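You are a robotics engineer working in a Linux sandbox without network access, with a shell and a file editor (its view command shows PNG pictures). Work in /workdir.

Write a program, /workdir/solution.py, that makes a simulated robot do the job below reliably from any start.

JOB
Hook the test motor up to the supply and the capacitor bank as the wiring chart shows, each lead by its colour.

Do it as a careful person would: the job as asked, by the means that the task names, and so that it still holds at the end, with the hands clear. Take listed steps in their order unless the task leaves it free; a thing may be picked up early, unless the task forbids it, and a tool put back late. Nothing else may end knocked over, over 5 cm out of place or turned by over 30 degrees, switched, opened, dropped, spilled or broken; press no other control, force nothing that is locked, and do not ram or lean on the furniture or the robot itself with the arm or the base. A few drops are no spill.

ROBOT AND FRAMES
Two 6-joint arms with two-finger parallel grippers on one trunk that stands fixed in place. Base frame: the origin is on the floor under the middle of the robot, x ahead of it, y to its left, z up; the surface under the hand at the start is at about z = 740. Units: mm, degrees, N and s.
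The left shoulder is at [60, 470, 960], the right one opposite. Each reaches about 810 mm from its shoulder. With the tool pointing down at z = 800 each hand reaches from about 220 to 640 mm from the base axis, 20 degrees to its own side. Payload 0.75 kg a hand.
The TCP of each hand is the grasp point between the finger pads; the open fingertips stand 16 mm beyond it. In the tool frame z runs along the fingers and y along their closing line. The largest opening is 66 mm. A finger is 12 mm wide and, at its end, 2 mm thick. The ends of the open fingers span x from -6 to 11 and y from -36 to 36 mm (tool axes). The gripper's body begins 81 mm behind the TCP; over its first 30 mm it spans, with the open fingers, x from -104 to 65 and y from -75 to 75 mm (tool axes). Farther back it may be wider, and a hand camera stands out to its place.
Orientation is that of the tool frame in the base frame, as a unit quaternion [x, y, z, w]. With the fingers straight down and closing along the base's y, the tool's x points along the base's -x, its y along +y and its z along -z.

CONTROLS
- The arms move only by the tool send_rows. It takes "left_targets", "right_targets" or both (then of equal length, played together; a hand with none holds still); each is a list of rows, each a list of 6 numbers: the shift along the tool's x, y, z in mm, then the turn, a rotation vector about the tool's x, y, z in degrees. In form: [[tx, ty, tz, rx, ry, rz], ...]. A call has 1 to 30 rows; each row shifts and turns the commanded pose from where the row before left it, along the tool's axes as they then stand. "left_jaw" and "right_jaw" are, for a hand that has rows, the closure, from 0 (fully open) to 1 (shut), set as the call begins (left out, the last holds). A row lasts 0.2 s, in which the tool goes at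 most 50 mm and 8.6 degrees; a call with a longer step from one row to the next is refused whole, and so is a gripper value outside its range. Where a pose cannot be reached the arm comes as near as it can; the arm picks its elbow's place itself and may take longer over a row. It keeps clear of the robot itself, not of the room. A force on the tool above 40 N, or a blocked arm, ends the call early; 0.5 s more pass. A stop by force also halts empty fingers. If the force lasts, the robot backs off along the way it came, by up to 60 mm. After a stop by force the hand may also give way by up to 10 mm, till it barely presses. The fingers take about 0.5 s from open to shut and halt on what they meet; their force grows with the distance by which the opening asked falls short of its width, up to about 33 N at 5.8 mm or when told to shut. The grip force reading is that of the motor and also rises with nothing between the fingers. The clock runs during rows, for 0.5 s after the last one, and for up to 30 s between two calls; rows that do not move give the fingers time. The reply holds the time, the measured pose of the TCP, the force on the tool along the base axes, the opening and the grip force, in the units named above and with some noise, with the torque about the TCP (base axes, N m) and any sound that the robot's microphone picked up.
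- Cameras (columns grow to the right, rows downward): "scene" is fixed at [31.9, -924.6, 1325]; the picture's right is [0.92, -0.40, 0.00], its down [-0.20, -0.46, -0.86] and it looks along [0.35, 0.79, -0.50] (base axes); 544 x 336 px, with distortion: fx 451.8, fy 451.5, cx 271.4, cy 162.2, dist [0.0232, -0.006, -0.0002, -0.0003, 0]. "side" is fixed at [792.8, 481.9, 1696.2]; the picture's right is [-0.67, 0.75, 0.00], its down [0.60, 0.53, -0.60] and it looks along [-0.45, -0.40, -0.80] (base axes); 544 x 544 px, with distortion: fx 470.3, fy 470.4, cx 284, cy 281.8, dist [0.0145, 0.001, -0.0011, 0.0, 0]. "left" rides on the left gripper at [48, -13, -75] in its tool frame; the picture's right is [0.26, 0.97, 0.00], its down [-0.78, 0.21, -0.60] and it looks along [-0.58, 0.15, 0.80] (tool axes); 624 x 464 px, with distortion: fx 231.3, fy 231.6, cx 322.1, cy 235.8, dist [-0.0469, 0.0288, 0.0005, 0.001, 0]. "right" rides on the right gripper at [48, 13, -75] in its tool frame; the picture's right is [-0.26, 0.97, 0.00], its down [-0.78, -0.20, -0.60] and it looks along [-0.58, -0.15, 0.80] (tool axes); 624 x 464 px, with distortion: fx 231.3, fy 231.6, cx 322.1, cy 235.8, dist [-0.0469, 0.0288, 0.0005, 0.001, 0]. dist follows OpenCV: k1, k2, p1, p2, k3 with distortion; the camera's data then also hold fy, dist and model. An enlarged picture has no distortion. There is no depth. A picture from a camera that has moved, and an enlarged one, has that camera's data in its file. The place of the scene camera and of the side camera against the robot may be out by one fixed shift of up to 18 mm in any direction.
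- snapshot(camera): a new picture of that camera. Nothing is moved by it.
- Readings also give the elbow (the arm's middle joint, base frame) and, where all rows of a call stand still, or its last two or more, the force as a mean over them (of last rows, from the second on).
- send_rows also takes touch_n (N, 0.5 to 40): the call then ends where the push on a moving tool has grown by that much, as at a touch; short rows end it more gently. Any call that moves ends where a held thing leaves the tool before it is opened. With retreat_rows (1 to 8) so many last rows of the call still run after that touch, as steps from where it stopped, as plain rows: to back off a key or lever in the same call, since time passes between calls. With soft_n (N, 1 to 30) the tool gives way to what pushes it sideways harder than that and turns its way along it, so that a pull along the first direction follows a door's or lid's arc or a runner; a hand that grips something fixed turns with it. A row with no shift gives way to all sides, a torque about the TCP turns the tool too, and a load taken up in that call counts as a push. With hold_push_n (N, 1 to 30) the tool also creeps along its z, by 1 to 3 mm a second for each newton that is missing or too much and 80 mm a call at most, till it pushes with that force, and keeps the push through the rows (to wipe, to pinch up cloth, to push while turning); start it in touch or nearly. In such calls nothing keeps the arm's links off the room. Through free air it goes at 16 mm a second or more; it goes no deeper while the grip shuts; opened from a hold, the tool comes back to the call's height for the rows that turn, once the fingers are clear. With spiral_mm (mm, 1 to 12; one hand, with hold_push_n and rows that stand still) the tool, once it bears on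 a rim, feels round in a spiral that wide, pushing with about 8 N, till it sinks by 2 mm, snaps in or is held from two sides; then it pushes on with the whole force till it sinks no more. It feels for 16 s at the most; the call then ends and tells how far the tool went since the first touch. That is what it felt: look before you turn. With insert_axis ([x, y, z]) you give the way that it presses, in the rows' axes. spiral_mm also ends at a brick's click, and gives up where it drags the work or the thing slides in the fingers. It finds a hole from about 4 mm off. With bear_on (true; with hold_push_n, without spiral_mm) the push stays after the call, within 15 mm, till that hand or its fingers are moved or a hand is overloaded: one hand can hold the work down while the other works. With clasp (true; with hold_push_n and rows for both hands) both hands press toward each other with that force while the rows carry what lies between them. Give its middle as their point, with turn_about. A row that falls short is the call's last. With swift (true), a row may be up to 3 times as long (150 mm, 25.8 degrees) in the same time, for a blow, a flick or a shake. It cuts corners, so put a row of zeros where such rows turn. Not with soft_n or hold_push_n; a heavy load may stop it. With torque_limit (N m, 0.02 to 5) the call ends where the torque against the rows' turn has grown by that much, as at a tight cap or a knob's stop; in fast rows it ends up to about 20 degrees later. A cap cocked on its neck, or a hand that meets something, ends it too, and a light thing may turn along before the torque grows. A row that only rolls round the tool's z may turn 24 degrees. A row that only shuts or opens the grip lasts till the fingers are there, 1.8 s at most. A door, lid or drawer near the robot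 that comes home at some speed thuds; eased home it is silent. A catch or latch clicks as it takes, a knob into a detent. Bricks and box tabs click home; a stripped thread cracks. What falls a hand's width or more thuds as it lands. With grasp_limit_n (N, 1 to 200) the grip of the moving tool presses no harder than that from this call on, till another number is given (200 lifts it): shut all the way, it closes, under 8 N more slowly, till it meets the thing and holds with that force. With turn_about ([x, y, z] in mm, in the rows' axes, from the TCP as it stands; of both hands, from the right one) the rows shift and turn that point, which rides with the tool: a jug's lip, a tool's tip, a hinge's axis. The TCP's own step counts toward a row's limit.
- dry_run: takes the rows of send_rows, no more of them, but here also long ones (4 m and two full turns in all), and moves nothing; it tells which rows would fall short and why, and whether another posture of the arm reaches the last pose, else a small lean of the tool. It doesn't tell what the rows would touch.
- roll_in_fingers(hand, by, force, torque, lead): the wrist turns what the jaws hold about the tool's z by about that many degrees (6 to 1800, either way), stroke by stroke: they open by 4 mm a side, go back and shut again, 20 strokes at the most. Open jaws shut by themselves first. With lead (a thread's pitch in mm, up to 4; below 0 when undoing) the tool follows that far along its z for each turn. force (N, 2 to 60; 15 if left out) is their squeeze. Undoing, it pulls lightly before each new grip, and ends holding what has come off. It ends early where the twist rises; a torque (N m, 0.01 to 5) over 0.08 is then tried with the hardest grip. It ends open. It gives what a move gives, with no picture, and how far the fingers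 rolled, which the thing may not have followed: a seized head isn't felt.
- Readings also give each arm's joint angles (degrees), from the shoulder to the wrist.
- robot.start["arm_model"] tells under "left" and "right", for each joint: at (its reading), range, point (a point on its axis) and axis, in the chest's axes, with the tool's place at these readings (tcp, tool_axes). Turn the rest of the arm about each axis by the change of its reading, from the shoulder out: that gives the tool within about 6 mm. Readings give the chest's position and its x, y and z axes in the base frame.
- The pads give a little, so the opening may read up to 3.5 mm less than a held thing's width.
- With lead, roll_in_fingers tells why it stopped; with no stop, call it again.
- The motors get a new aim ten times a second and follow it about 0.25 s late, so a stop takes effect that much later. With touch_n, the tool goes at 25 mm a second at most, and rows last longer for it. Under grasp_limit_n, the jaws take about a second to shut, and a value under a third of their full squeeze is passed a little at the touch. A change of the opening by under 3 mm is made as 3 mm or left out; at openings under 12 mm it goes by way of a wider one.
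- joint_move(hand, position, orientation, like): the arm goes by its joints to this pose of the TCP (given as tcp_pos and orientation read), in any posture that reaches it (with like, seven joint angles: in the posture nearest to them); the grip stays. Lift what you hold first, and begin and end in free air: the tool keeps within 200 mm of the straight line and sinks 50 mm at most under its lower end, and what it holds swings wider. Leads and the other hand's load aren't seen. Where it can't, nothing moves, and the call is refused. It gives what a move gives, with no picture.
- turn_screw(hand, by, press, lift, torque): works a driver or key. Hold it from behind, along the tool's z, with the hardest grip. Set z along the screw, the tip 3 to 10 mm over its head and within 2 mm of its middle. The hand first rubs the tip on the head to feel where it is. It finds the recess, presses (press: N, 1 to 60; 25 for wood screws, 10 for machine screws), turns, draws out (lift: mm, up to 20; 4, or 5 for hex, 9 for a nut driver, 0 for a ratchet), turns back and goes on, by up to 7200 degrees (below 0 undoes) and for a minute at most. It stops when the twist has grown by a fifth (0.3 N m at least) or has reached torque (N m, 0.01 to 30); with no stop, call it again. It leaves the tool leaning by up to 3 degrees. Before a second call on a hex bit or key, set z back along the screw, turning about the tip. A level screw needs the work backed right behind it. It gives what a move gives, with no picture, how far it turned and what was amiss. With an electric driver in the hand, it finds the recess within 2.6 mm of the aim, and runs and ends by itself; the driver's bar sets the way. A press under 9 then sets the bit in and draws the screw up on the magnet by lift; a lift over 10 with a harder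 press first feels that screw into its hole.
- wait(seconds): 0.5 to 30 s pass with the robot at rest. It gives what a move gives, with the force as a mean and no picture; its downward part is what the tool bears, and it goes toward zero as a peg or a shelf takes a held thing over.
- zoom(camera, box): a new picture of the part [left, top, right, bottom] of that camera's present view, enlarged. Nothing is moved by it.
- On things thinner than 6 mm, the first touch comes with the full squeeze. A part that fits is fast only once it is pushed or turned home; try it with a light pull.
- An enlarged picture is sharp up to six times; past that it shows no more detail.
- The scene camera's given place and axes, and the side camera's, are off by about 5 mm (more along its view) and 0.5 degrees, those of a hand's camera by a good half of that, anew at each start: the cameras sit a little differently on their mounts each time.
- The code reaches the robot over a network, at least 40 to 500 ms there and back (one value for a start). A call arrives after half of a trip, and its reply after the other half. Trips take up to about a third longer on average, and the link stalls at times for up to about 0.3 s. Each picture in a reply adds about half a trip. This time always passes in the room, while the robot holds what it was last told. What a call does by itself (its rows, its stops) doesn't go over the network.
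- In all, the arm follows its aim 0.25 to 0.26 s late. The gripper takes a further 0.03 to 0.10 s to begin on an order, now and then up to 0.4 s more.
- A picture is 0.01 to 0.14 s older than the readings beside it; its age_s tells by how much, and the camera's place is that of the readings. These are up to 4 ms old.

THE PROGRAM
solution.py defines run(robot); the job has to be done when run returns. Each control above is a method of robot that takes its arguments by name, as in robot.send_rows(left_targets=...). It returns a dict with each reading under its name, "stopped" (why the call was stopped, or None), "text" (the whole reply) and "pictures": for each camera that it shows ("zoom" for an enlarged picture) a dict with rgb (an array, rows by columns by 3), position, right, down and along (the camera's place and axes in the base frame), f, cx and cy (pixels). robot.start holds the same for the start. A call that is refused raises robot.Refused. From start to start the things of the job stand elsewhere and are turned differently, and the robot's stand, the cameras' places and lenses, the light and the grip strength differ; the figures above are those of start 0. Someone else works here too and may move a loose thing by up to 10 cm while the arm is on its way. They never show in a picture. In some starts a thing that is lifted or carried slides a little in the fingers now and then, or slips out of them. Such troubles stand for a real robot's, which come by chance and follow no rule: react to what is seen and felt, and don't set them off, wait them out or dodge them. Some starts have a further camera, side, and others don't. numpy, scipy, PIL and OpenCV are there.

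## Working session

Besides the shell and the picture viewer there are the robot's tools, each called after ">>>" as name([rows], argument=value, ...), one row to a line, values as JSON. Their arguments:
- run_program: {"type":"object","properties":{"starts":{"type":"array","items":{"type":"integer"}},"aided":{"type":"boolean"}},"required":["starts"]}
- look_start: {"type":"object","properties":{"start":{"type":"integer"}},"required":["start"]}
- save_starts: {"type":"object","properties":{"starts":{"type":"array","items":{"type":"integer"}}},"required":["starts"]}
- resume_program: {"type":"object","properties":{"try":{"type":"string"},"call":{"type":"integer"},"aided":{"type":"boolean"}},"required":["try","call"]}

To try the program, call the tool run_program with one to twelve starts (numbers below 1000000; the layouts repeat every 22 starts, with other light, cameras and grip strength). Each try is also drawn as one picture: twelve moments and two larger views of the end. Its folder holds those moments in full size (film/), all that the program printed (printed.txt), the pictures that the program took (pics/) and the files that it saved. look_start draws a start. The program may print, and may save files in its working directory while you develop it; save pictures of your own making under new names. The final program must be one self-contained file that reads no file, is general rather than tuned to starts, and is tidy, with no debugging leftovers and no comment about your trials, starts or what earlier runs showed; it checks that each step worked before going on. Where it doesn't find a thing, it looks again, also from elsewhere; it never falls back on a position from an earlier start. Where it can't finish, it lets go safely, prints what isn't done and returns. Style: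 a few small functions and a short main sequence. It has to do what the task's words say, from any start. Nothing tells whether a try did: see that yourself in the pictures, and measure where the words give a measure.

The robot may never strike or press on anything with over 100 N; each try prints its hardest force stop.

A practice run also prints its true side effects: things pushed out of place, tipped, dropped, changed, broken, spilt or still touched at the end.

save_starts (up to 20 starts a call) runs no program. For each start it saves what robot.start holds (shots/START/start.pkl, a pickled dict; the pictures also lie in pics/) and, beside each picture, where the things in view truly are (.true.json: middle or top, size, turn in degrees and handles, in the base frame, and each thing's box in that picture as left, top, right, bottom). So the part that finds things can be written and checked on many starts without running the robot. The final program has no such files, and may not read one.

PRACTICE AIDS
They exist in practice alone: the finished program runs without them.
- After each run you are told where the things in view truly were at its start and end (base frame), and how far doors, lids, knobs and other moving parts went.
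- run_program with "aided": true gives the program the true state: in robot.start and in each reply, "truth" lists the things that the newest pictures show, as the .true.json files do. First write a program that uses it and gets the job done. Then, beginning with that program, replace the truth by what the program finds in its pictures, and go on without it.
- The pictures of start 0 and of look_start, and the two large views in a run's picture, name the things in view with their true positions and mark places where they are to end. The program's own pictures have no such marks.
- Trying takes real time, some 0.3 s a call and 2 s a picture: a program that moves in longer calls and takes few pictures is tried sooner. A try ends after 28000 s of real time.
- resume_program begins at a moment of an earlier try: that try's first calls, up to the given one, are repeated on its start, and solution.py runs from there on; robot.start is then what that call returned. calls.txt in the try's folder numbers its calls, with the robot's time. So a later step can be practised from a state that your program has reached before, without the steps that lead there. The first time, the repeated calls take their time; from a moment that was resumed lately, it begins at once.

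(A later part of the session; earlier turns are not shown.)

```bash
cd /workdir && cat src/d_panel.py src/e_arm.py src/f_bench.py
```

```text
# The panel's frame lies in the motor's middle rear socket, with the base frame's axes.
BOXES = {"supply": (165, 8, "115 V,230 V,N,AUX,TEMP,EARTH"), "motor": (0, 0, "U1,U2,Z1,TH,PE,Z2"),
         "capacitor": (-165, 8, "COM,12 uF,16 uF,20 uF,25 uF,30 uF")}
SOCKETS = {label: np.array([-40.0 * (k // 3), y + 42 * (1 - k % 3), z])
           for y, z, labels in BOXES.values() for k, label in enumerate(labels.split(","))}
SOCKET_RINGS = [ring(7.1, 0, 24) + at for at in SOCKETS.values()]
BOX_HEIGHT = 48.0
PANEL_Z = TABLE_Z + BOX_HEIGHT


def search_panel(view, guess, spread, rounds=7, count=2000):
    """The pose near the guess at which the most sockets fall on dark rings in white."""
    bright = np.exp(view.tones[..., 2]) * (1 - view.hidden)
    white = np.percentile(bright, 98)
    centres = np.array(list(SOCKETS.values()))
    inner = ring(4.8, 0, 6)
    outer = np.array([(11, 0, 0), (8, 8, 0), (8, -8, 0), (0, 11, 0), (0, -11, 0), (0, 20, 0), (0, -20, 0)])
    pivot = 0.3 * view.camera[:3, 3] + 0.7 * view.hand[:3, 3]
    spots = place(guess, (centres[:, None] + np.vstack([inner, outer])).reshape(-1, 3)) - pivot
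    spread = np.array(spread, float)
    x = RANDOM.normal(size=(4 * count, 6))
    for k in range(rounds):
        turns = Rotation.from_rotvec(x[:, 3:] * spread[3:], degrees=True).as_matrix()
        pixels = view.project(spots @ turns.transpose(0, 2, 1) + (x[:, :3] * spread[:3] + pivot)[:, None])
        shade = sample(bright, pixels).reshape(len(x), len(centres), -1)
        ground = np.sort(shade[..., len(inner):], axis=-1)[..., 1:4].mean(-1) + 1
        rings = ramp(1 - shade[..., :len(inner)].mean(-1) / ground, 0.1, 0.7) * ramp(ground / white, 0.2, 0.6)
        score = rings.sum(1) - 0.03 * (x ** 2).sum(1)
        best = np.argsort(-score)[:max(count // 20 >> k, 10)]
        top = x[best[0]]
        x = x[RANDOM.choice(best, count)] + RANDOM.normal(size=(count, 6)) * 0.5 * 0.6 ** k * RANDOM.random((count, 1))
        x[0] = top
    return shift(pivot) @ twist(top * spread) @ shift(-pivot) @ guess


def spot_panel(view):
    """A rough pose of the panel, from the row of three white tops."""
    bright = np.exp(view.tones[..., 2])
    white = np.float32(ramp(bright / np.percentile(bright, 98), 0.7, 0.85) * ramp(view.tones[..., 1] - view.tint[1], 0.05, 0.15))
    flat, points = top_view(view, white, (150, -500), (800, 500), PANEL_Z + 5, 0.25)
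    best = (-np.inf, None)
    for yaw in range(-20, 21, 5):
        x, y, _ = np.moveaxis(place(turn("z", -yaw), block(range(-160, 161, 4), range(-300, 301, 4), (0,))), -1, 0)
        edge = np.maximum(np.abs(x + 16) - 52, np.abs(np.abs(np.abs(y) - 82.5) - 82.5) - 69)
        pattern = np.where(edge < 0, 1, -1.0 * (edge < 25)).reshape(81, -1)
        score = cv2.filter2D(flat, -1, pattern, borderType=cv2.BORDER_CONSTANT)
        at = points.reshape(-1, 3)[score.argmax()]
        best = max(best, (score.max(), shift(at[0], at[1], PANEL_Z) @ turn("z", yaw)), key=lambda item: item[0])
    return best[1]


# How far each joint comes to rest from its command (degrees), and its stiffness (N m per radian).
SAG = np.array([0.0, 1.0, 0.4, 0.0, 0.2, 0.0])
SLACK = np.array([0.08, 0.55, 0.27, 0.0, 0.1, 0.0])
STIFFNESS = np.array([60.0, 230.0, 250.0, 70.0, 135.0, 30.0])


class Arm:
    """One arm with its camera. Joint angles are as read; poses are true ones, once the arm is calibrated."""

    def __init__(self, robot, name):
        self.robot, self.name, self.side = robot, name, 1 if name == "left" else -1
        model = robot.start["arm_model"][name]
        shoulder, elbow, wrist = (np.array(model["point"][k]) for k in (1, 3, 5))
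        self.shoulder = shoulder + np.round(robot.start["chest position"])
        self.upper, self.fore, self.reach = norm(elbow - shoulder), norm(wrist - elbow), norm(model["tcp"] - wrist)
        self.crook = np.degrees(np.arccos((elbow - shoulder)[2] / self.upper)) * np.sign(
            (elbow - shoulder)[:2] @ (wrist - shoulder)[:2]) - model["at"][1]
        self.low, self.high = np.delete(np.array(model["range"]), 2, 0).T
        self.errors, self.tint, self.heard = np.zeros(12), None, ""
        self.held, self.firm = None, False  # the pose of a plug in the tool frame, and whether it can be plugged in so
        self.read(robot.start)
        self.command = self.joints - SAG
        self.lens = robot.start["pictures"][name]
        self.given_mount = inv(self.read_pose) @ camera_pose(self.lens)

    def read(self, reply):
        name = self.name
        self.read_pose = frame(Rotation.from_quat(reply[name + "_orientation"]).as_matrix(), reply[name + "_tcp_pos"])
        self.joints = self.sharpen(np.delete(np.array(reply[name + "_joint angles"], float), 2), self.read_pose)
        self.gap = reply[name + "_finger_gap"]
        self.force = np.array(reply.get(name + "_mean force", reply[name + "_wrist_force"]))
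        self.heard += "".join(line for line in reply["text"].splitlines() if line.startswith("heard"))
        self.reply = reply

    @property
    def pose(self):
        return self.forward(self.joints)

    @property
    def mount(self):
        return self.given_mount @ twist(self.errors[6:])

    def chain(self, q):
        s = -self.side
        base = shift(self.shoulder) @ turn("z", s * q[0])
        elbow = base @ turn("y", q[1] + self.crook) @ shift(0, 0, self.upper) @ turn("y", q[2] - self.crook)
        wrist = elbow @ shift(0, 0, self.fore) @ turn("z", s * q[3]) @ turn("y", q[4]) @ turn("z", s * q[5])
        return wrist @ shift(0, 0, self.reach)

    def forward(self, q):
        return self.chain(q + self.errors[:6])

    def jacobian(self, q, point=np.eye(4)):
        """How a frame that rides on the tool shifts and turns along its own axes, per degree of each joint."""
        back = inv(self.chain(q) @ point)
        return np.array([untwist(back @ self.chain(q + 0.01 * e) @ point) for e in np.eye(6)]).T / 0.01

    def sharpen(self, q, pose):
        """Rounded joint angles, refined by the pose that was read with them."""
        slope = self.jacobian(q)
        return q + np.linalg.solve(slope.T @ slope + np.eye(6), slope.T @ untwist(inv(self.chain(q)) @ pose))

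    def postures(self, pose, margin=4):
        """The sets of joint angles that reach a pose, with the wrist bent one way or the other."""
        x, y, z = pose[:3, 3] - pose[:3, 2] * self.reach - self.shoulder
        far, s = norm((x, y, z)), -self.side
        if not 150 < far < self.upper + self.fore - margin:
            return []
        waist, slope = azimuth((x, y)), np.degrees(np.arctan2(np.hypot(x, y), z))
        lift = np.degrees(np.arccos((self.upper ** 2 + far ** 2 - self.fore ** 2) / (2 * self.upper * far)))
        drop = np.degrees(np.arccos((self.fore ** 2 + far ** 2 - self.upper ** 2) / (2 * self.fore * far)))
        m = (turn("z", waist) @ turn("y", slope + drop))[:3, :3].T @ pose[:3, :3]
        roll, bend, spin = np.degrees([np.arctan2(m[1, 2], m[0, 2]), np.arccos(np.clip(m[2, 2], -1, 1)),
                                       np.arctan2(m[2, 1], -m[2, 0])])
        arm = [s * waist, slope - lift - self.crook, lift + drop + self.crook]
        both = [wrap(np.r_[arm, s * roll + flip, bend * sign, s * spin + flip] - self.errors[:6])
                for flip, sign in ((0, 1), (180, -1))]
        return [q for q in both if np.minimum(q - self.low, self.high - q).min() > margin and abs(q[4]) > 1.5 * margin]

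    def toward(self, pose, q=None, point=np.eye(4), weights=(1, 1, 1, 3, 3, 3)):
        """The joint angles near q that bring a frame riding on the tool as close as they can to a pose."""
        q = self.joints if q is None else q
        weights, effort = np.array(weights, float), np.diag([0.1, 0.1, 0.1, 0.3, 0.3, 0.3]) ** 2
        for _ in range(6):
            slope = self.jacobian(q + self.errors[:6], point) * weights[:, None]
            miss = untwist(inv(self.forward(q) @ point) @ pose) * weights
            step = np.linalg.solve(slope.T @ slope + effort, slope.T @ miss)
            q = np.clip(q + step / max(np.abs(step).max() / 15, 1), self.low + 1, self.high - 1)
            if np.abs(step).max() < 0.05:
                break
        return q

    def displaced(self, q, vector):
        """These joint angles with the tool moved by a vector and the wrist's joints as they are."""
        goal, q = self.forward(q)[:3, 3] + vector, q.copy()
        for _ in range(6):
            pose = self.forward(q)
            slope = pose[:3, :3] @ self.jacobian(q + self.errors[:6])[:3, :3]
            q[:3] += np.linalg.solve(slope.T @ slope + 0.05 * np.eye(3), slope.T @ (goal - pose[:3, 3])).clip(-15, 15)
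            q[2] = max(q[2], self.crook + 10)
        return q

    def check(self):
        if self.reply["stopped"]:
            self.command = self.joints
            raise Setback(self.reply["stopped"])

    def rows_to(self, end, speed):
        """How many rows it takes to bring the command to these joint angles."""
        line = np.linspace(self.command, end, 9)
        steps = np.array([untwist(inv(self.chain(a)) @ self.chain(b)) for a, b in zip(line, line[1:])])
        return 1 + int(8 * max(norm(steps[:, :3], axis=1).max() / speed * 5, norm(steps[:, 3:], axis=1).max() / 8,
                               np.abs(line[1] - line[0]).max() / 12))

    def commands(self, path):
        """The commands for a path; in the last, each joint is told to go on by what will hold it back."""
        way = path[-1] - (path[-2] if len(path) > 1 else self.joints)
        last = np.where((np.abs(way) < 0.04) & (len(path) == 1), self.command, path[-1] - SAG + np.sign(way) * SLACK)
        return [q - SAG for q in path[:-1]] + [last]

    def move(self, *path, speed=200):
        move({self: path}, speed)

    def note_lag(self, before):
        """Brings the remembered command in line with where the free arm has come to rest."""
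        way, lag = self.joints - before, self.joints - self.command - SAG
        self.command = self.joints - SAG - np.where(np.abs(way) > 0.1, -np.sign(way) * SLACK, lag.clip(-SLACK, SLACK))

    def swing(self, q):
        """Goes to these joint angles by the joints, which can also turn the wrist over."""
        pose, before = self.chain(q - SAG), self.joints
        try:
            self.read(self.robot.joint_move(hand=self.name, position=pose[:3, 3].tolist(), like=np.insert(q, 2, 0).tolist(),
                                            orientation=Rotation.from_matrix(pose[:3, :3]).as_quat().tolist()))
        except self.robot.Refused:
            self.move(q)
        self.check()
        self.command = q - SAG
        self.note_lag(before)

    def settle(self, pose, point=np.eye(4), within=1.0, speed=80, tries=4):
        """Brings a frame that rides on the tool to a nearby pose; gives the distance that is left."""
        for _ in range(tries):
            self.move(self.toward(pose, point=point), speed=speed)
            miss = norm((self.pose @ point - pose)[:3, 3])
            if miss < within:
                break
        return miss

    def bear(self, force, aim, point=np.eye(4)):
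        """One step toward pushing with a force at a frame that rides on the tool, which is kept turned like the aim."""
        pose, slope = self.pose @ point, self.jacobian(self.joints + self.errors[:6], point)
        torque = np.degrees(slope[:3].T @ pose[:3, :3].T @ (force + self.force)) / 1000
        tilt = untwist(inv(pose) @ aim) * (0, 0, 0, 0.8, 0.8, 0.8)
        upright = np.linalg.solve(slope.T @ slope + 0.03 * np.eye(6), slope.T @ tilt)
        drive({self: [self.command + np.degrees(torque / STIFFNESS) + upright]}, speed=30)

    def grip(self, gap):
        self.held, self.firm = None, False
        send({self: np.zeros((3, 6))}, **{self.name + "_jaw": 1 - gap / 66})

    def look(self, point=None, width=None):
        """A picture from the hand's camera; with a point, enlarged to so many mm around it."""
        if point is None:
            picture = self.robot.snapshot(camera=self.name)["pictures"][self.name]
        else:
            whole = View(self.lens, self.pose @ self.mount)
            half = whole.size * np.clip(width * whole.pixels_per_mm(point) / whole.size[1], 1 / 6, 1) / 2
            middle = np.clip(whole.project(point), half, whole.size - half)
            box = np.r_[middle - half, middle + half].round().astype(int).tolist()
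            picture = self.robot.zoom(camera=self.name, box=box)["pictures"]["zoom"]
        self.joints = self.sharpen(self.joints, camera_pose(picture) @ inv(self.given_mount))
        return View(picture, self.pose @ self.mount, self.pose, self.gap, self.tint)


def send(rows, **options):
    """Plays rows on one arm or on both."""
    reply = next(iter(rows)).robot.send_rows(**{arm.name + "_targets": rows[arm].tolist() for arm in rows}, **options)
    for arm in rows:
        arm.read(reply)
        if reply["stopped"]:
            arm.command = arm.joints
    arm.check()


def drive(commands, speed):
    """Takes each arm's command through its joint angles, the arms keeping in step."""
    rows = {arm: [] for arm in commands}
    for ends in zip(*commands.values()):
        count = max(arm.rows_to(end, speed) for arm, end in zip(commands, ends))
        for arm, end in zip(commands, ends):
            poses = [arm.chain(q) for q in np.linspace(arm.command, end, count + 1)]
            rows[arm] += [untwist(inv(a) @ b) for a, b in zip(poses, poses[1:])]
            arm.command = end
    for parts in zip(*(np.array_split(steps, (len(steps) + 27) // 28) for steps in rows.values())):
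        send({arm: np.vstack([part, np.zeros((2, 6))]) for arm, part in zip(rows, parts)})


def move(paths, speed):
    """Takes each arm through its postures in free air."""
    before = {arm: path[-2] if len(path) > 1 else arm.joints for arm, path in paths.items()}
    drive({arm: arm.commands(path) for arm, path in paths.items()}, speed)
    for arm in paths:
        arm.note_lag(before[arm])


def hand_pose(heading, lean):
    """The hand pointing down and leaning toward a heading, with its camera on that side."""
    return turn("z", heading) @ turn("y", 180 - lean) @ turn("z", 180)


def hand_points(gap):
    """Points on the outside of the hand, in the tool frame."""
    levels = ((16.5, -5.5, 1.5), (-2, -9, 9), (-20, -13, 17), (-33, -15, 30), (-50, -22, 33), (-70, -22, 33))
    finger = np.vstack([block((6, back), (gap / 2, gap / 2 + thick), (z,)) for z, back, thick in levels])
    return np.vstack([finger, finger * (1, -1, 1), block((40, 52, 64), (-26, 0, 26), (-64, -80, -100)),
                      block((-25, 25), range(-75, 76, 15), (-78, -111)),
                      *(block((x,), (-24, 0, 24), (z,)) for x, z in ((-55, -84), (-80, -86), (-104, -92), (-115, -117), (-78, -136))),
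                      block((-32, 32), (-32, 32), (-140, -170, -200, -230))])


def platform_distance(points):
    return np.maximum(points[..., 0] - 172, points[..., 2] - 832)


class Bench:
    """What is known of the bench: where the panel stands, and which sockets hold a plug."""

    def __init__(self, arms):
        self.arms, self.panel, self.sightings, self.filled = arms, None, [], {}
        self.chart_front, self.last_seen = {1: 205.0, -1: 205.0}, {}

    @property
    def table(self):
        return self.panel[2, 3] - BOX_HEIGHT

    def other(self, arm):
        return next(other for other in self.arms.values() if other is not arm)

    def solids(self, cords=0):
        """The lower and upper corners of all that stands on the bench, in the panel's frame."""
        floor = -BOX_HEIGHT
        solids = [((-67, y - 69, floor), (35, y + 69, z)) for y, z, _ in BOXES.values()]
        solids += [((75, -65, floor), (202, 65, -43)), ((35, -55, floor), (100, 0, -25)), ((88, -48, floor), (186, 48, 100))]
        for side, front in self.chart_front.items():
            y = sorted((0, 265 * side))
            solids += [((front + 0.5 * max(top - 90, 0), y[0], floor), (600, y[1], top)) for top in (90, 170, 250, 330)]
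        solids += [(SOCKETS[name] - (8 + cords, 8 + cords, 0), SOCKETS[name] + (8 + cords, 8 + cords, 38 + cords))
                   for name in self.filled]
        return np.array(solids, float)

    def distance(self, points, cords=0):
        """How far each point is from the things on the bench and from the robot's own platform."""
        solids, local = self.solids(cords), place(inv(self.panel), points)[..., None, :]
        outside = np.maximum(solids[:, 0] - local, local - solids[:, 1])
        things = (norm(outside.clip(0), axis=-1) + outside.max(-1).clip(None, 0)).min(-1)
        return np.minimum(things, platform_distance(points))

    def floor(self, point):
        """The height of what a thing at this place would lie on."""
        at = place(inv(self.panel), point)[:2]
        tops = [high[2] for low, high in self.solids()[:6] if np.all(low[:2] < at) and np.all(at < high[:2])]
        return self.panel[2, 3] + max(tops, default=-BOX_HEIGHT)

    def note_free(self, point):
        """Takes the chart's stand to begin only behind a point at which a plug lies."""
        x, y, _ = place(inv(self.panel), point)
        if abs(y) < 290:
            self.chart_front[np.sign(y)] = max(self.chart_front[np.sign(y)], x + 45)

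    def within(self, point):
        x, y, _ = place(inv(self.panel), point)
        return -230 < x < 300 and abs(y) < 680

    def room(self, pose, gap, cords=0):
        """The room that is left round a hand at this pose; the fingertips may reach the table."""
        local = hand_points(gap)
        points = place(pose, local) + 10 * UP * (local[:, 2:] > 0)
        above = np.where(local[:, 2] > -30, np.inf, points[:, 2] - self.table)
        return (np.minimum(self.distance(points, cords), above) - 0.04 * norm(local, axis=1)).min()

    def path_room(self, arm, path, gap, cords=0):
        poses = [arm.forward(q) for a, b in zip(path, path[1:])
                 for q in np.linspace(a, b, int(np.abs((b - a) * (3, 3, 3, 1, 1, 1)).max() / 8) + 2)[1:]]
        return min(min(self.room(pose, gap, cords), pose[2, 3] - self.table) for pose in poses)

    def sight_panel(self, arm, view, doubt):
        """Finds the panel in a picture, near where it is expected, and learns from it; tells whether it could."""
        guess = search_panel(view, self.panel, np.array([3, 3, 3, 1, 1, 1]) * doubt)
        fits = [fit_shape([view], SOCKET_RINGS, guess @ shift(x, y, 0), np.array([4, 4, 4, 1.5, 1.5, 1.5]) * doubt,
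                          dark_edge, (3.5, 2.5, 1.5, 0.7)) for x, y in product((0, -40, 40), (0, -42, 42))]
        (_, rival), (pose, shares) = sorted(fits, key=lambda fit: (fit[1] > 0.7).sum())[-2:]
        centres = np.array(list(SOCKETS.values()))[shares > 0.7]
        log('  sight', arm.name, view.n, len(centres), (rival > 0.7).sum())
        if len(centres) < max(8, (rival > 0.7).sum() + 2):
            return False
        rays = place(inv(view.camera) @ pose, centres)
        self.sightings.append((arm.name, arm.joints, centres, rays / norm(rays, axis=1)[:, None]))
        if self.calibrate() < 0.6:
            return True
        log('  dropped')
        self.sightings.pop()
        self.calibrate()
        return False

    def calibrate(self):
        """Finds the joints' offsets, the cameras' seats and the panel's place that agree with all sightings."""
        spread = np.r_[np.tile([1.2, 0.5, 0.7, 3, 2.5, 3, 2.5, 2.5, 2.5, 0.3, 0.3, 0.3], 2), 50, 50, 2, 5]
        prior = np.r_[np.zeros(24), self.panel[:2, 3], PANEL_Z, 0]

        def misses(x):
            self.arms["left"].errors, self.arms["right"].errors = x[:12], x[12:24]
            self.panel = shift(x[24:27]) @ turn("z", x[27])
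            cameras = [self.arms[name].forward(q) @ self.arms[name].mount for name, q, _, _ in self.sightings]
            seen = [place(inv(camera) @ self.panel, s[2]) for camera, s in zip(cameras, self.sightings)]
            return np.concatenate([(x - prior) / spread] + [(at / norm(at, axis=1)[:, None] - s[3]).ravel() / 0.004
                                                            for at, s in zip(seen, self.sightings)])

        start = np.r_[self.arms["left"].errors, self.arms["right"].errors, self.panel[:3, 3], azimuth(self.panel[:, 0])]
        best = least_squares(misses, start, x_scale=spread, loss="soft_l1", f_scale=2, ftol=1e-4, max_nfev=30).x
        return np.sqrt(np.mean(misses(best) ** 2))


def viewpoints(bench, arm, target, distance, turns):
    """Clear postures from which the camera has the target in the open part of its picture, the nearest first."""
    found = []
    for heading, lean in turns:
        pose = hand_pose(heading, lean)
        pose[:3, 3] = target - place(pose, arm.mount[:3, 3] + distance * np.array([-0.31, 0.06 * arm.side, 0.95]))
        if pose[2, 3] > bench.table + 60 and bench.room(pose, 66, cords=40) > 25:
            found += arm.postures(pose, margin=8)
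    return sorted(found, key=lambda q: np.abs(q - arm.joints).sum())


def home(arm):
    return max(arm.postures(shift(280, 540 * arm.side, 1040) @ hand_pose(180, 0)), key=lambda q: q[4])


def with_turnover(path):
    """The path with a short step of its own wherever the wrist bends over to the other side."""
    steps = path[:1]
    for a, b in zip(path, path[1:]):
        if a[4] * b[4] < 0:
            straight, bend = a + (b - a) * a[4] / (a[4] - b[4]), np.eye(6)[4] * 12 * np.sign(a[4])
            steps += [straight + bend, straight - bend]
        steps.append(b)
    return steps


def travel(bench, arm, goal):
    """Takes the empty hand to a posture, over whatever is in the way."""
    start = arm.joints
    up, down = (arm.displaced(q, UP * max(bench.table + 220 - arm.forward(q)[2, 3], 0)) for q in (start, goal))
    enough = min(25, *(bench.room(arm.forward(q), arm.gap, cords=30) - 1 for q in (start, goal)))
    raised = [np.r_[q[0], home(arm)[1:3], q[3:]] for q in (up, down)]
    paths = [with_turnover([start, *via, goal]) for via in ([up, down], [up, *raised, down])]
    path = max(paths, key=lambda path: min(bench.path_room(arm, path, arm.gap, cords=30), enough))
    for _, leg in groupby(path, key=lambda q: q[4] > 0):
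        first, *rest = leg
        if first is not start:
            arm.swing(first)
        if rest:
            arm.move(*rest, speed=240)


def calibrate_arm(bench, arm):
    """Shows the panel to a hand's camera from a round of viewpoints; tells whether it was seen often enough."""
    seen = 0
    for heading, lean, distance in CALIBRATION_VIEWS:
        turns = [((heading + change) * arm.side, lean) for change in (0, -20, 20)]
        for q in viewpoints(bench, arm, place(bench.panel, (-20, 80 * arm.side, 0)), distance, turns)[:1]:
            travel(bench, arm, q)
            seen += bench.sight_panel(arm, arm.look(), doubt=3 if seen < 3 else 1)
    travel(bench, arm, home(arm))
    return seen >= 4


def get_bearings(bench):
    """Finds the panel, and calibrates both arms on it."""
    for arm in bench.arms.values():
        arm.swing(home(arm))
        view = arm.look()
        ground = top_view(view, view.tones, (280, 560 * arm.side - 260), (420, 560 * arm.side + 260), TABLE_Z, 0.2)[0]
        arm.tint = np.median(ground.reshape(-1, 3), axis=0)
    for x, arm in product((330, 390), bench.arms.values()):
        arm.swing(max(arm.postures(shift(x, 110 * arm.side, 1100) @ hand_pose(180, -10)), key=lambda q: q[4]))
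        bench.panel, bench.sightings = spot_panel(arm.look()), []
        log('panel', untwist(bench.panel))
        if calibrate_arm(bench, arm) and calibrate_arm(bench, bench.other(arm)):
            return
    raise Setback("the sockets are not in sight")


CALIBRATION_VIEWS = [(-160, 10, 270), (-160, -15, 220), (-100, 20, 230), (-60, 45, 260), (-20, 20, 200),
                     (20, 40, 240), (70, 10, 220), (140, -10, 260)]
```

```bash
cd /workdir && cat src/g_plan.py src/h_search.py
```

```text
OPENING = 28
# Lean of the hand toward the cord, turn about the vertical, lean to the side and turn about the fingers' length.
GRIPS = ([(lean, yaw, 0, 0) for lean in (35, 28) for yaw in (8, -8)] +
         list(product((35, 28, 15, 0, -20, -35), (0,), (0, 12, -12, 26, -26), (0, 180))))
CATCH = shift(0, 0, -3) @ turn("y", 40 - 90) @ shift(0, 0, -9)  # the hand's pose in the frame of a hanging plug
HANG = 459.0  # how far one plug of a lead hangs under the other


def hand_on_plug(lean, yaw=0, roll=0, back=0):
    """The hand's pose in the frame of a lying plug, with the fingertips just down on what the plug lies on."""
    pose = (shift(0, 0, -3) @ turn("x", yaw) @ turn("z", roll) @ turn("y", lean - 90) @ turn("z", back)
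            @ shift(0, 0, -11.5))
    tips = place(pose, block((-5.5, 5.5), (-OPENING / 2, OPENING / 2), (16.5,)))
    return shift(-6.5 - tips[:, 0].min(), 0, 0) @ pose


def levelled(plug):
    """A plug's pose without its roll, and without a slope that is too slight to matter."""
    slope = np.degrees(np.arcsin(plug[2, 2]))
    return lying(plug[:3, 3], azimuth(plug[:, 2])) @ turn("y", slope if abs(slope) > 12 else 0)


def seated(bench, socket, yaw=0.0):
    """A plug's pose in a socket; at no yaw its x is toward the robot."""
    return bench.panel @ shift(SOCKETS[socket]) @ turn("z", yaw) @ turn("y", 180) @ shift(0, 0, -14)


def ease(bench, arm, q, gap):
    """How comfortable a posture is: 0 at best, and less the nearer it is to a thing or to a limit of the arm."""
    room = bench.room(arm.forward(q), gap)
    limits = min((q - arm.low).min(), (arm.high - q).min(), abs(q[4]) - 3, q[2] - arm.crook - 12)
    return -np.inf if room < 0 else min(room - 12, 0) + min(limits - 15, 0)


def plugging_way(bench, arm, socket, held, like=None):
    """The best way to have a plug in a socket, as (ease, posture, yaw), with the wrist bent as in a posture."""
    best = (-np.inf, None, None)
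    for yaw in range(-70, 71, 10):
        hand = seated(bench, socket, yaw) @ inv(held)
        sinking = platform_distance(place(shift(-40 * UP) @ hand, hand_points(12))).min()  # a push aims that much lower
        for q in arm.postures(hand):
            if (like is None or q[4] * like[4] > 0) and any(p[4] * q[4] > 0 for p in arm.postures(shift(25 * UP) @ hand)):
                score = ease(bench, arm, q, 24) - abs(yaw) / 16 + min(sinking - 12, 0)
                best = max(best, (score, q, yaw), key=lambda way: way[0])
    return best


def untwisted(q):
    """Whether a raised plug can be turned pin down from this posture with its cord passing on the inner side."""
    return q[3] + q[5] < -40


def taking_ways(bench, plug):
    """Ways to take a lying plug; best are those in which it can be plugged in without a change of grip."""
    ways = []
    for arm, grip in product(bench.arms.values(), GRIPS):
        for q in arm.postures(plug @ hand_on_plug(*grip)):
            firm = grip[0] >= 28 and grip[3] == 0 and untwisted(q)
            score = ease(bench, arm, q, OPENING) - (abs(grip[1]) + abs(grip[2])) / 3
            score += (grip[0] - 35) / 2 if firm else -18 - abs(grip[0] - 15) / 8
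            ways.append(SimpleNamespace(score=score, arm=arm, plug=plug, grip=grip, posture=q, firm=firm))
    return [way for way in ways if way.score > -np.inf]


def meeting_place(bench, giver):
    """Where the lower plug of a raised lead is to hang: over the bare strip in front of the boxes."""
    return np.array([place(bench.panel, (-125, 0, 0))[0], 50 * giver.side, bench.table + 178])


def raised_posture(bench, arm):
    """The posture in which the held plug stands pin up, with the other end of its lead at the meeting place."""
    top = shift(meeting_place(bench, arm) + HANG * UP)
    found = [(np.abs(q - arm.joints).max() + 5 * tilt + 300 * (arm.firm and not untwisted(q)), q)
             for heading, tilt in product((180, 90 * arm.side), (0, 20, 40, 60))
             for q in arm.postures(top @ turn("z", heading) @ turn("y", tilt) @ inv(arm.held)) if q[4] * arm.joints[4] > 0]
    if not found:
        raise Setback("the lead cannot be raised")
    return min(found, key=lambda item: item[0])[1]


def straight_path(arm, goal, bulge=0.0):
    """Postures that turn the wrist evenly on a straight way to a goal, or on one that bows out to the arm's side."""
    a, b = arm.pose[:3, 3], arm.forward(goal)[:3, 3]
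    path = []
    for share in np.linspace(0, 1, 7)[1:-1]:
        q, aside = arm.joints + share * (goal - arm.joints), (0, bulge * arm.side * np.sin(np.pi * share), 0)
        path.append(arm.displaced(q, a + share * (b - a) + aside - arm.forward(q)[:3, 3]))
    return path + [goal]


def wiring_order(bench, chart):
    """The colours in an order that leaves the hands most room: the rear row of sockets before the front row."""
    def comfort(order):
        before, scores = dict(bench.filled), []
        for colour in order:
            for arm, socket in share_out(bench, chart[colour]).items():
                scores.append(plugging_way(bench, arm, socket, inv(hand_on_plug(37)))[0])
                bench.filled[socket] = 0
        bench.filled = before
        return -sum(score ** 2 for score in scores)

    rows = [[colour for colour in chart if (SOCKETS[chart[colour][1]][0] < 0) == front] for front in (False, True)]
    return [colour for row in rows for colour in max(permutations(row), key=comfort)]


def share_out(bench, sockets):
    """Which arm serves which socket of a lead, the motor's first."""
    outer, inner = sockets
    arm = bench.arms["left" if SOCKETS[outer][1] > 0 else "right"]
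    return {bench.other(arm): inner, arm: outer}


SURVEYS = [(110, 330), (110, -330), (60, 500), (60, -500), (-130, 200), (-130, -200), (130, 170), (130, -170),
           (-130, 0), (-130, 420), (-130, -420), (0, 130), (0, -130)]


def send_home(bench, arm):
    if np.abs(arm.joints - home(arm)).max() > 5:
        travel(bench, arm, home(arm))


def look_at(bench, target):
    """Takes the nearer hand to where it sees a point from above, and gives that arm, if either can."""
    for arm in sorted(bench.arms.values(), key=lambda arm: -arm.side * target[1]):
        for q in viewpoints(bench, arm, target, 310, product(range(0, 360, 30), (18, 35)))[:1]:
            send_home(bench, bench.other(arm))
            travel(bench, arm, q)
            return arm


def step_aside(bench, arm, point):
    """Swings the hand about 100 mm round the shoulder, toward a point if there is room."""
    step = np.eye(6)[0] * np.degrees(100 / norm((arm.pose[:3, 3] - arm.shoulder)[:2]))
    arm.move(max((arm.joints + step, arm.joints - step), key=lambda q: min(
        bench.path_room(arm, [arm.joints, q], arm.gap, cords=40), 20) - norm((arm.forward(q) @ arm.mount)[:3, 3] - point) / 50))


def loose_view(bench, arm, *close_up):
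    """A picture without the plugs that are in their sockets."""
    view = arm.look(*close_up)
    view.hide(PLUG, [seated(bench, *item) for item in bench.filled.items()])
    return view


def crowding(view, colour, plug):
    """How much of the ground on which the fingers will come down beside a plug is taken by other leads."""
    ground = view.cover([place(plug, block((0,), (-20, 20), (-18, 22)))]) * (1 - view.cover([place(plug, 1.3 * BODY)]))
    others = np.max([view.likeness(other) for other in CHART if other != colour], axis=0)
    return (others * ground).sum() / (ground.sum() + 1)


def survey(bench, arm, colour, target):
    """The loose plugs of a colour that show from where the hand is, each with how crowded it lies."""
    plugs, sightings, floors = [], [], bench.table + np.arange(0, 73, 8)
    view = loose_view(bench, arm)
    spots = [pose[:3, 3] for _, pose in spot_lying([view], colour, target, 280, floors[:1]) if bench.within(pose[:3, 3])]
    for spot in spots[:5]:
        view = loose_view(bench, arm, spot, 110)
        if len(sightings) < 3 and spot_lying([view], colour, spot, 45, floors[:1]):
            sightings.append((spot, view))
    if sightings:
        step_aside(bench, arm, sightings[0][0])
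    for spot, first in sightings:
        raised = spot + (first.camera[:3, 3] - spot) * 0.08
        views = [first, loose_view(bench, arm, raised, 130)]
        for score, guess in spot_lying(views, colour, raised, 65, floors)[:6]:
            if all(norm((guess - plug)[:2, 3]) > 16 for plug, _ in plugs):
                plug = measure_lying(views, colour, score, guess)
                if plug is not None and bench.within(plug[:3, 3]) and bench.floor(plug[:3, 3]) < plug[2, 3] + 4:
                    plugs.append((plug, crowding(first, colour, plug)))
    log(' plugs', [(place(inv(bench.panel), p[:3, 3]).round(), round(azimuth(p[:, 2])), round(np.degrees(np.arcsin(p[2, 2]))), round(c, 2)) for p, c in plugs])
    return plugs


def find_lead(bench, colour, near, whim):
    """Looks round the bench, beginning at a point, for a way to take a lead; whim varies the choice."""
    targets = [place(bench.panel, (x, y, -BOX_HEIGHT)) for x, y in SURVEYS]
    targets = [near] + [target for target in targets[:2] if norm(target - near) > 80] + targets[2:]
    ways = []
    for k, target in enumerate(targets):
        arm = look_at(bench, target)
        plugs = [] if arm is None else survey(bench, arm, colour, target)
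        for plug, _ in plugs:
            bench.note_free(plug[:3, 3])
        for plug, crowded in plugs:
            ways += [(way.score - 80 * crowded, way) for way in taking_ways(bench, levelled(plug))]
        if ways and max(score for score, _ in ways) > -40 - 5 * k:
            break
    if not ways:
        raise Setback("no plug is in sight and within reach")
    return max(ways, key=lambda item: item[0] + whim * RANDOM.normal())[1]
```

```bash
cd /workdir && cat src/i_act.py src/j_main.py
```

```text
def touch_down(arm, pose):
    """Lowers the hand to a pose, and on till the fingertips rest lightly on what is under them."""
    for depth in (1.5, 4, 6):
        goal = arm.toward(shift(-depth * UP) @ pose)
        drive({arm: arm.commands([goal])}, speed=30)
        if arm.pose[2, 3] > pose[2, 3] - depth + 1.5:
            break
    log('  down', untwist(inv(pose) @ arm.pose), (arm.pose - pose)[2, 3], arm.force)
    drive({arm: [arm.joints - SAG + np.sign(goal - arm.joints) * SLACK]}, speed=30)


def close_on(arm, grip):
    """Shuts the fingers; tells whether they have a plug by two of its faces, and nothing else."""
    arm.grip(0)
    log('  gap', arm.gap)
    if not 10.5 < arm.gap < 13.5:
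        return False
    arm.held = inv(grip)
    return True


def measure_held(arm, colour):
    """Sees where the plug is between the fingers; tells whether it showed well."""
    if not 10 < arm.gap < 14:
        raise Setback(f"the plug has slipped, the fingers are {arm.gap} mm apart")
    view = arm.look(place(arm.pose @ arm.held, (0, 0, 4)), 64)
    if colour != "black":
        view.hidden[:] = 0
    guess = view.hand @ arm.held
    fits = [fit_shape([view], PLUG, guess, (2.5, 1.5, 4, 1.5, 7, 1.5), plug_edge(colour), (3, 1.5, 0.8, 0.5),
                      guess @ shift(x, 0, z)) for x, z in product((0, -4, 4), (0, -5, 5))]
    pose, shares = max(fits, key=lambda fit: fit[1] @ (1, 0.4, 0.5))
    change = untwist(inv(guess) @ pose)
    log('  held', view.n, change, shares, arm.gap)
    if shares @ (1, 0.4, 0.5) < 0.7:
        return False
    arm.held = arm.held @ twist(change * (1 if np.abs(change / (2, 1, 1, 3, 5, 3)).max() > 1 else 0.6))
    return True


def let_go(arm, gap=25):
    """Opens the fingers a little and draws them back along their length."""
    arm.grip(gap)
    arm.move(*(arm.toward(arm.pose @ shift(0, 0, -way)) for way in (20, 45, 70)), speed=80)


def pick(bench, colour, way):
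    """Takes a lying plug, looking again on the way down, and lifts it a little."""
    arm, plug, grip = way.arm, way.plug, hand_on_plug(*way.grip)
    send_home(bench, bench.other(arm))
    arm.grip(OPENING)
    travel(bench, arm, arm.toward(shift(45 * UP) @ plug @ grip, way.posture))
    for width, height in ((90, 14), (64, 6)):
        views = [loose_view(bench, arm, plug[:3, 3], width)]
        spots = spot_lying(views, colour, plug[:3, 3], 40, [plug[2, 3] - 6.5])
        spots = [s for s in spots if norm((s[1] - plug)[:3, 3]) < 12 and s[1][:3, 2] @ plug[:3, 2] > 0.7]
        score, middle = (spots[0][0], spots[0][1][:3, 3]) if spots else (0.7, plug[:3, 3])
        seen = measure_lying(views, colour, score, frame(plug[:3, :3], middle), (1.5, 3, 3, 6, 4, 8))
        log('  hover', views[0].n, None if seen is None else untwist(inv(way.plug) @ seen))
        if seen is None:
            raise Setback("the plug is not where it was")
        plug = levelled(seen)
        arm.settle(shift(height * UP) @ plug @ grip, within=height / 4)
    touch_down(arm, plug @ grip)
    for _ in range(2):
        if close_on(arm, hand_on_plug(way.grip[0], back=way.grip[3])):
            arm.move(arm.displaced(arm.joints, 45 * UP), speed=80)
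            arm.firm = way.firm and measure_held(arm, colour)
            return
        arm.grip(OPENING)
        arm.move(arm.displaced(arm.joints, 4.5 * UP), speed=30)
    raise Setback("the fingers did not close on the plug alone")


def lift_clear(bench, arm):
    """Lifts a lead by its plug till it hangs free, circling once so that it sheds any lead that lay on it."""
    top = raised_posture(bench, arm)
    spot = np.r_[arm.pose[:2, 3] - (50, 0), bench.table + HANG + 65]
    circle = [arm.displaced(top, spot + point - arm.forward(top)[:3, 3]) for point in [0, *ring(60, 0, 8) * (-1, 1, 1), 0]]
    arm.move(*straight_path(arm, circle[0]), speed=130)
    side_view('lifted')
    arm.move(*circle[1:], arm.displaced(circle[0], 110 * UP), speed=200)
    side_view('circled')


def looking_pose(plug, back, aside, up):
    """A pose from which a hand sees a hanging plug against the bench."""
    return plug @ shift(back, aside, -up) @ turn("y", 10) @ CATCH


def catch(bench, arm, colour, plug):
    """Takes a plug that hangs about at a pose."""
    views = []
    for doubt, width, offset in ((18, 170, (45, 0, 75)), (7, 100, (32, 14, 55)), (4, 80, (26, -14, 45))):
        arm.settle(looking_pose(plug, *offset), within=5, tries=2)
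        views = views[-1:] + [arm.look(plug[:3, 3], width)]
        plug, quality = measure_hanging(views, colour, plug, doubt)
    if quality < 1.3:
        raise Setback("the hanging plug is not in sight")
    arm.move(arm.toward(plug @ CATCH @ shift(0, 0, -18)), speed=80)
    log('  catch', arm.settle(plug @ CATCH, within=1.2, speed=50, tries=3), arm.joints)
    if not close_on(arm, CATCH):
        let_go(arm, 36)
        raise Setback("the fingers did not close on the hanging plug")
    arm.firm = True


def hand_over(bench, colour, giver, socket):
    """Raises a lead by the plug that one hand holds, and has the other take the lower plug afresh."""
    taker = bench.other(giver)
    hanging = shift(meeting_place(bench, giver)) @ turn("z", -90 * taker.side) @ turn("y", 180)
    waiting = taker.postures(looking_pose(hanging, 45, 0, 75))
    if taker.held is None:
        if giver.pose[2, 3] < bench.table + HANG:
            lift_clear(bench, giver)
        taker.grip(36)
        travel(bench, taker, max(waiting, key=lambda q: plugging_way(bench, taker, socket, inv(CATCH), q)[0]
                                 - np.abs(q - taker.joints).max() / 100))
        giver.move(*straight_path(giver, raised_posture(bench, giver)), speed=150)
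    else:
        waiting = max(waiting, key=lambda q: q[4] * taker.joints[4])
        move({giver: straight_path(giver, raised_posture(bench, giver), 120), taker: straight_path(taker, waiting, 120)}, 150)
        let_go(taker, 36)
    giver.read(giver.robot.wait(seconds=4))
    if giver.gap < 2:
        raise Setback("the lead has slipped out of the fingers")
    catch(bench, taker, colour, frame(hanging[:3, :3], (giver.pose @ giver.held)[:3, 3] - HANG * UP))


def can_plug(bench, arm, socket):
    return arm.firm and plugging_way(bench, arm, socket, arm.held, arm.joints)[0] > -35


def waiting_posture(bench, arm, socket, other_socket):
    """Where a hand keeps its plug while the other works at its socket: aside and behind, with the cord slack."""
    q = plugging_way(bench, arm, socket, arm.held, arm.joints)[1] if can_plug(bench, arm, socket) else arm.joints
    return arm.displaced(q, place(bench.panel, SOCKETS[other_socket] + (50, 280 * arm.side, 130)) - arm.forward(q)[:3, 3])


def carry_over(bench, arm, sockets):
    """Brings a held plug over its socket, so that the slack of its cord falls to the rear; gives its yaw."""
    other, socket = bench.other(arm), sockets[arm]
    score, q, yaw = plugging_way(bench, arm, socket, arm.held, arm.joints)
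    log('  carry', socket, arm.joints, q, yaw, score)
    if other.held is None:
        hand = arm.forward(q)
        behind = shift(hand[:3, 3] + (45, 0, 110)) @ turn("y", 25) @ frame(hand[:3, :3])
        arm.move(*straight_path(arm, arm.toward(behind, q)), arm.displaced(q, 65 * UP), speed=120)
    else:
        waiting = waiting_posture(bench, other, sockets[other], socket)
        move({arm: straight_path(arm, arm.displaced(q, 100 * UP)), other: straight_path(other, waiting)}, 150)
    return yaw


def sight_socket(bench, arm, socket, yaw):
    """A plug's pose in a socket as the hand's camera has it from close by."""
    view = loose_view(bench, arm)
    if arm.held is not None:
        view.hide(PLUG, [view.hand @ arm.held])
    panel, shares = fit_shape([view], SOCKET_RINGS, bench.panel, (2, 2, 2, 0.7, 0.7, 0.7), dark_edge, (2.5, 1.5, 0.7))
    goal = panel @ inv(bench.panel) @ seated(bench, socket, yaw)
    log('  aim', view.n, (goal - seated(bench, socket, yaw))[:3, 3], untwist(inv(bench.panel) @ panel)[3:], (shares > 0.6).sum(), shares[list(SOCKETS).index(socket)])
    return goal


def aim_at(bench, arm, colour, socket, yaw):
    """Brings the pin just over the mouth of its socket; gives the plug's pose when home."""
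    goal, seen = seated(bench, socket, yaw), False
    for height in (24, 9):
        arm.settle(goal @ shift(0, 0, 14 - height), arm.held @ shift(0, 0, 28), within=height / 5, tries=3)
        seen |= measure_held(arm, colour)
        goal = sight_socket(bench, arm, socket, yaw)
    if not seen:
        arm.firm = False
        raise Setback("the plug does not show between the fingers")
    arm.settle(goal @ shift(0, 0, 11), arm.held @ shift(0, 0, 28), within=1.5, speed=30, tries=2)
    return goal


def depth_in(arm, goal):
    """How far the pin is in its socket: 14 mm when the plug is home."""
    return 14 + (inv(goal) @ arm.pose @ arm.held)[2, 3]


def press_home(arm, goal):
    """Feels the pin into the socket and pushes straight down till it snaps in; tells whether it did."""
    arm.heard, point, aim = "", arm.held @ shift(0, 0, 22), arm.pose @ arm.held
    log('  over', untwist(inv(goal @ shift(0, 0, 14)) @ arm.pose @ arm.held @ shift(0, 0, 28)), arm.reply['clock'])
    try:
        send({arm: np.zeros((3, 6))}, hold_push_n=9, spiral_mm=8, insert_axis=(-arm.pose[2, :3]).tolist())
    except Setback:
        pass
    log('  felt', untwist(inv(goal @ shift(0, 0, 14)) @ arm.pose @ arm.held @ shift(0, 0, 28)), arm.force, arm.reply['clock'], arm.heard)
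    for force in (14, 20, 25, 29, 32, 34, 35.5, 36.5):
        if "snap" in arm.heard or depth_in(arm, goal) < 4:
            break
        arm.bear(-force * UP, aim, point)
        log('  press', force, untwist(inv(goal @ shift(0, 0, 14)) @ arm.pose @ arm.held @ shift(0, 0, 28)), arm.force, arm.heard)
    for force in (8, 2, 0):
        arm.bear(-force * UP, aim, point)
    log('  unload', untwist(inv(goal @ shift(0, 0, 14)) @ arm.pose @ arm.held @ shift(0, 0, 28)), arm.force)
    return "snap" in arm.heard


def plug_in(bench, arm, colour, sockets):
    """Seats the plug that an arm holds, and takes the hand away."""
    yaw = carry_over(bench, arm, sockets)
    for _ in range(3):
        if press_home(arm, aim_at(bench, arm, colour, sockets[arm], yaw)):
            bench.filled[sockets[arm]] = yaw
            log(' seated', sockets[arm])
            let_go(arm)
            send_home(bench, arm)
            return
        arm.move(arm.displaced(arm.joints, 20 * UP), speed=40)
    arm.firm = False
    raise Setback("the plug does not go in")


def unplug(bench, arm, socket):
    """Draws a plug out of its socket again."""
    del bench.filled[socket]
    _, q, yaw = plugging_way(bench, arm, socket, inv(CATCH))
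    bench.filled[socket] = yaw
    arm.grip(26)
    travel(bench, arm, arm.toward(arm.forward(q) @ shift(0, 0, -60), q))
    plug = sight_socket(bench, arm, socket, yaw)
    for way in (22, 0):
        arm.settle(plug @ CATCH @ shift(0, 0, -way), within=1.5, speed=50, tries=3)
    arm.grip(0)
    arm.held, arm.heard, aim = inv(CATCH), "", arm.pose @ inv(CATCH)
    for force in (8, 14, 18, 21, 24, 27, 30, 33, 36):
        if depth_in(arm, plug) > 0:
            arm.bear(force * UP, aim, arm.held)
            log('  pull', force, depth_in(arm, plug), arm.force, arm.gap, arm.heard)
    if depth_in(arm, plug) > 0 or arm.gap < 10:
        let_go(arm)
        raise Setback("the plug does not come out")
    del bench.filled[socket]
    arm.move(arm.displaced(arm.joints, 60 * UP), speed=80)
    arm.firm = arm.gap < 13.5


CHART = {"red": ("230 V", "U1"), "blue": ("N", "U2"), "white": ("TEMP", "TH"), "black": ("COM", "Z1"),
         "green": ("EARTH", "PE"), "yellow": ("20 uF", "Z2")}


def recover(bench):
    """After a setback: backs low hands off, and notes which hand has lost its plug."""
    for arm in bench.arms.values():
        try:
            if arm.pose[2, 3] < bench.table + 150:
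                arm.move(arm.displaced(arm.joints, 30 * UP), speed=60)
        except Setback as setback:
            log(' setback in recovery', setback)
        arm.read(arm.robot.wait(seconds=0.5))
        if arm.gap < 2:
            arm.grip(OPENING)


def advance(bench, colour, setbacks):
    """Takes the next step toward having both plugs of a lead in their sockets."""
    sockets = share_out(bench, CHART[colour])
    waiting = [arm for arm, socket in sockets.items() if socket not in bench.filled]
    holding = [arm for arm in waiting if arm.held is not None]
    ready = [arm for arm in holding if can_plug(bench, arm, sockets[arm])]
    if ready == waiting:
        plug_in(bench, ready[0], colour, sockets)
    elif len(waiting) == 1:
        other = bench.other(waiting[0])
        for arm in holding:
            arm.move(*straight_path(arm, waiting_posture(bench, arm, sockets[arm], sockets[other])), speed=120)
        if not holding:
            send_home(bench, waiting[0])
        unplug(bench, other, sockets[other])
    elif holding:
        giver = (ready or sorted(holding, key=lambda arm: arm.pose[2, 3]))[0]
        hand_over(bench, colour, giver, sockets[bench.other(giver)])
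    else:
        side = np.sign(SOCKETS[CHART[colour][0]][1])
        way = find_lead(bench, colour, bench.last_seen.get(colour, place(bench.panel, (110, 330 * side, -BOX_HEIGHT))), 3 * setbacks)
        log(' plan', way.score, way.arm.name, way.grip, way.posture, way.firm)
        bench.last_seen[colour] = way.plug[:3, 3]
        pick(bench, colour, way)


def connect(bench, colour):
    """Gets both plugs of a lead into their sockets, or gives up after some setbacks."""
    setbacks = 0
    for _ in range(24):
        if all(socket in bench.filled for socket in CHART[colour]) or setbacks >= GIVE_UP:
            break
        checkpoint(colour)
        try:
            advance(bench, colour, setbacks)
        except Setback as setback:
            log(' setback', setback)
            overview('setback')
            setbacks += 1
            recover(bench)
    overview(colour)
    for arm in bench.arms.values():
        if arm.held is not None:
            put_down(bench, arm)


def put_down(bench, arm):
    """Lays a held plug on the bench at the arm's own side."""
    spot = place(bench.panel, (-60, 290 * arm.side, 0))
    down = min(arm.postures(shift(*spot[:2], bench.table + 30) @ hand_pose(120 * -arm.side, 0)), key=lambda q: -q[4] * arm.joints[4])
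    try:
        arm.move(*straight_path(arm, arm.displaced(down, 130 * UP)), down, speed=100)
    finally:
        let_go(arm, 40)


GIVE_UP = 4


def run(robot):
    bench = Bench({name: Arm(robot, name) for name in ("left", "right")})
    try:
        get_bearings(bench)
        log(untwist(bench.panel), *[a.errors for a in bench.arms.values()])
        order = wiring_order(bench, CHART)
        log(order)
        for colour in order:
            connect(bench, colour)
        for arm in bench.arms.values():
            send_home(bench, arm)
    except Setback as setback:
        print("Stopped:", setback)
    for colour, sockets in CHART.items():
        for socket in sockets:
            if socket not in bench.filled:
                print(f"Not done: the {colour} lead is not plugged into {socket}.")
```

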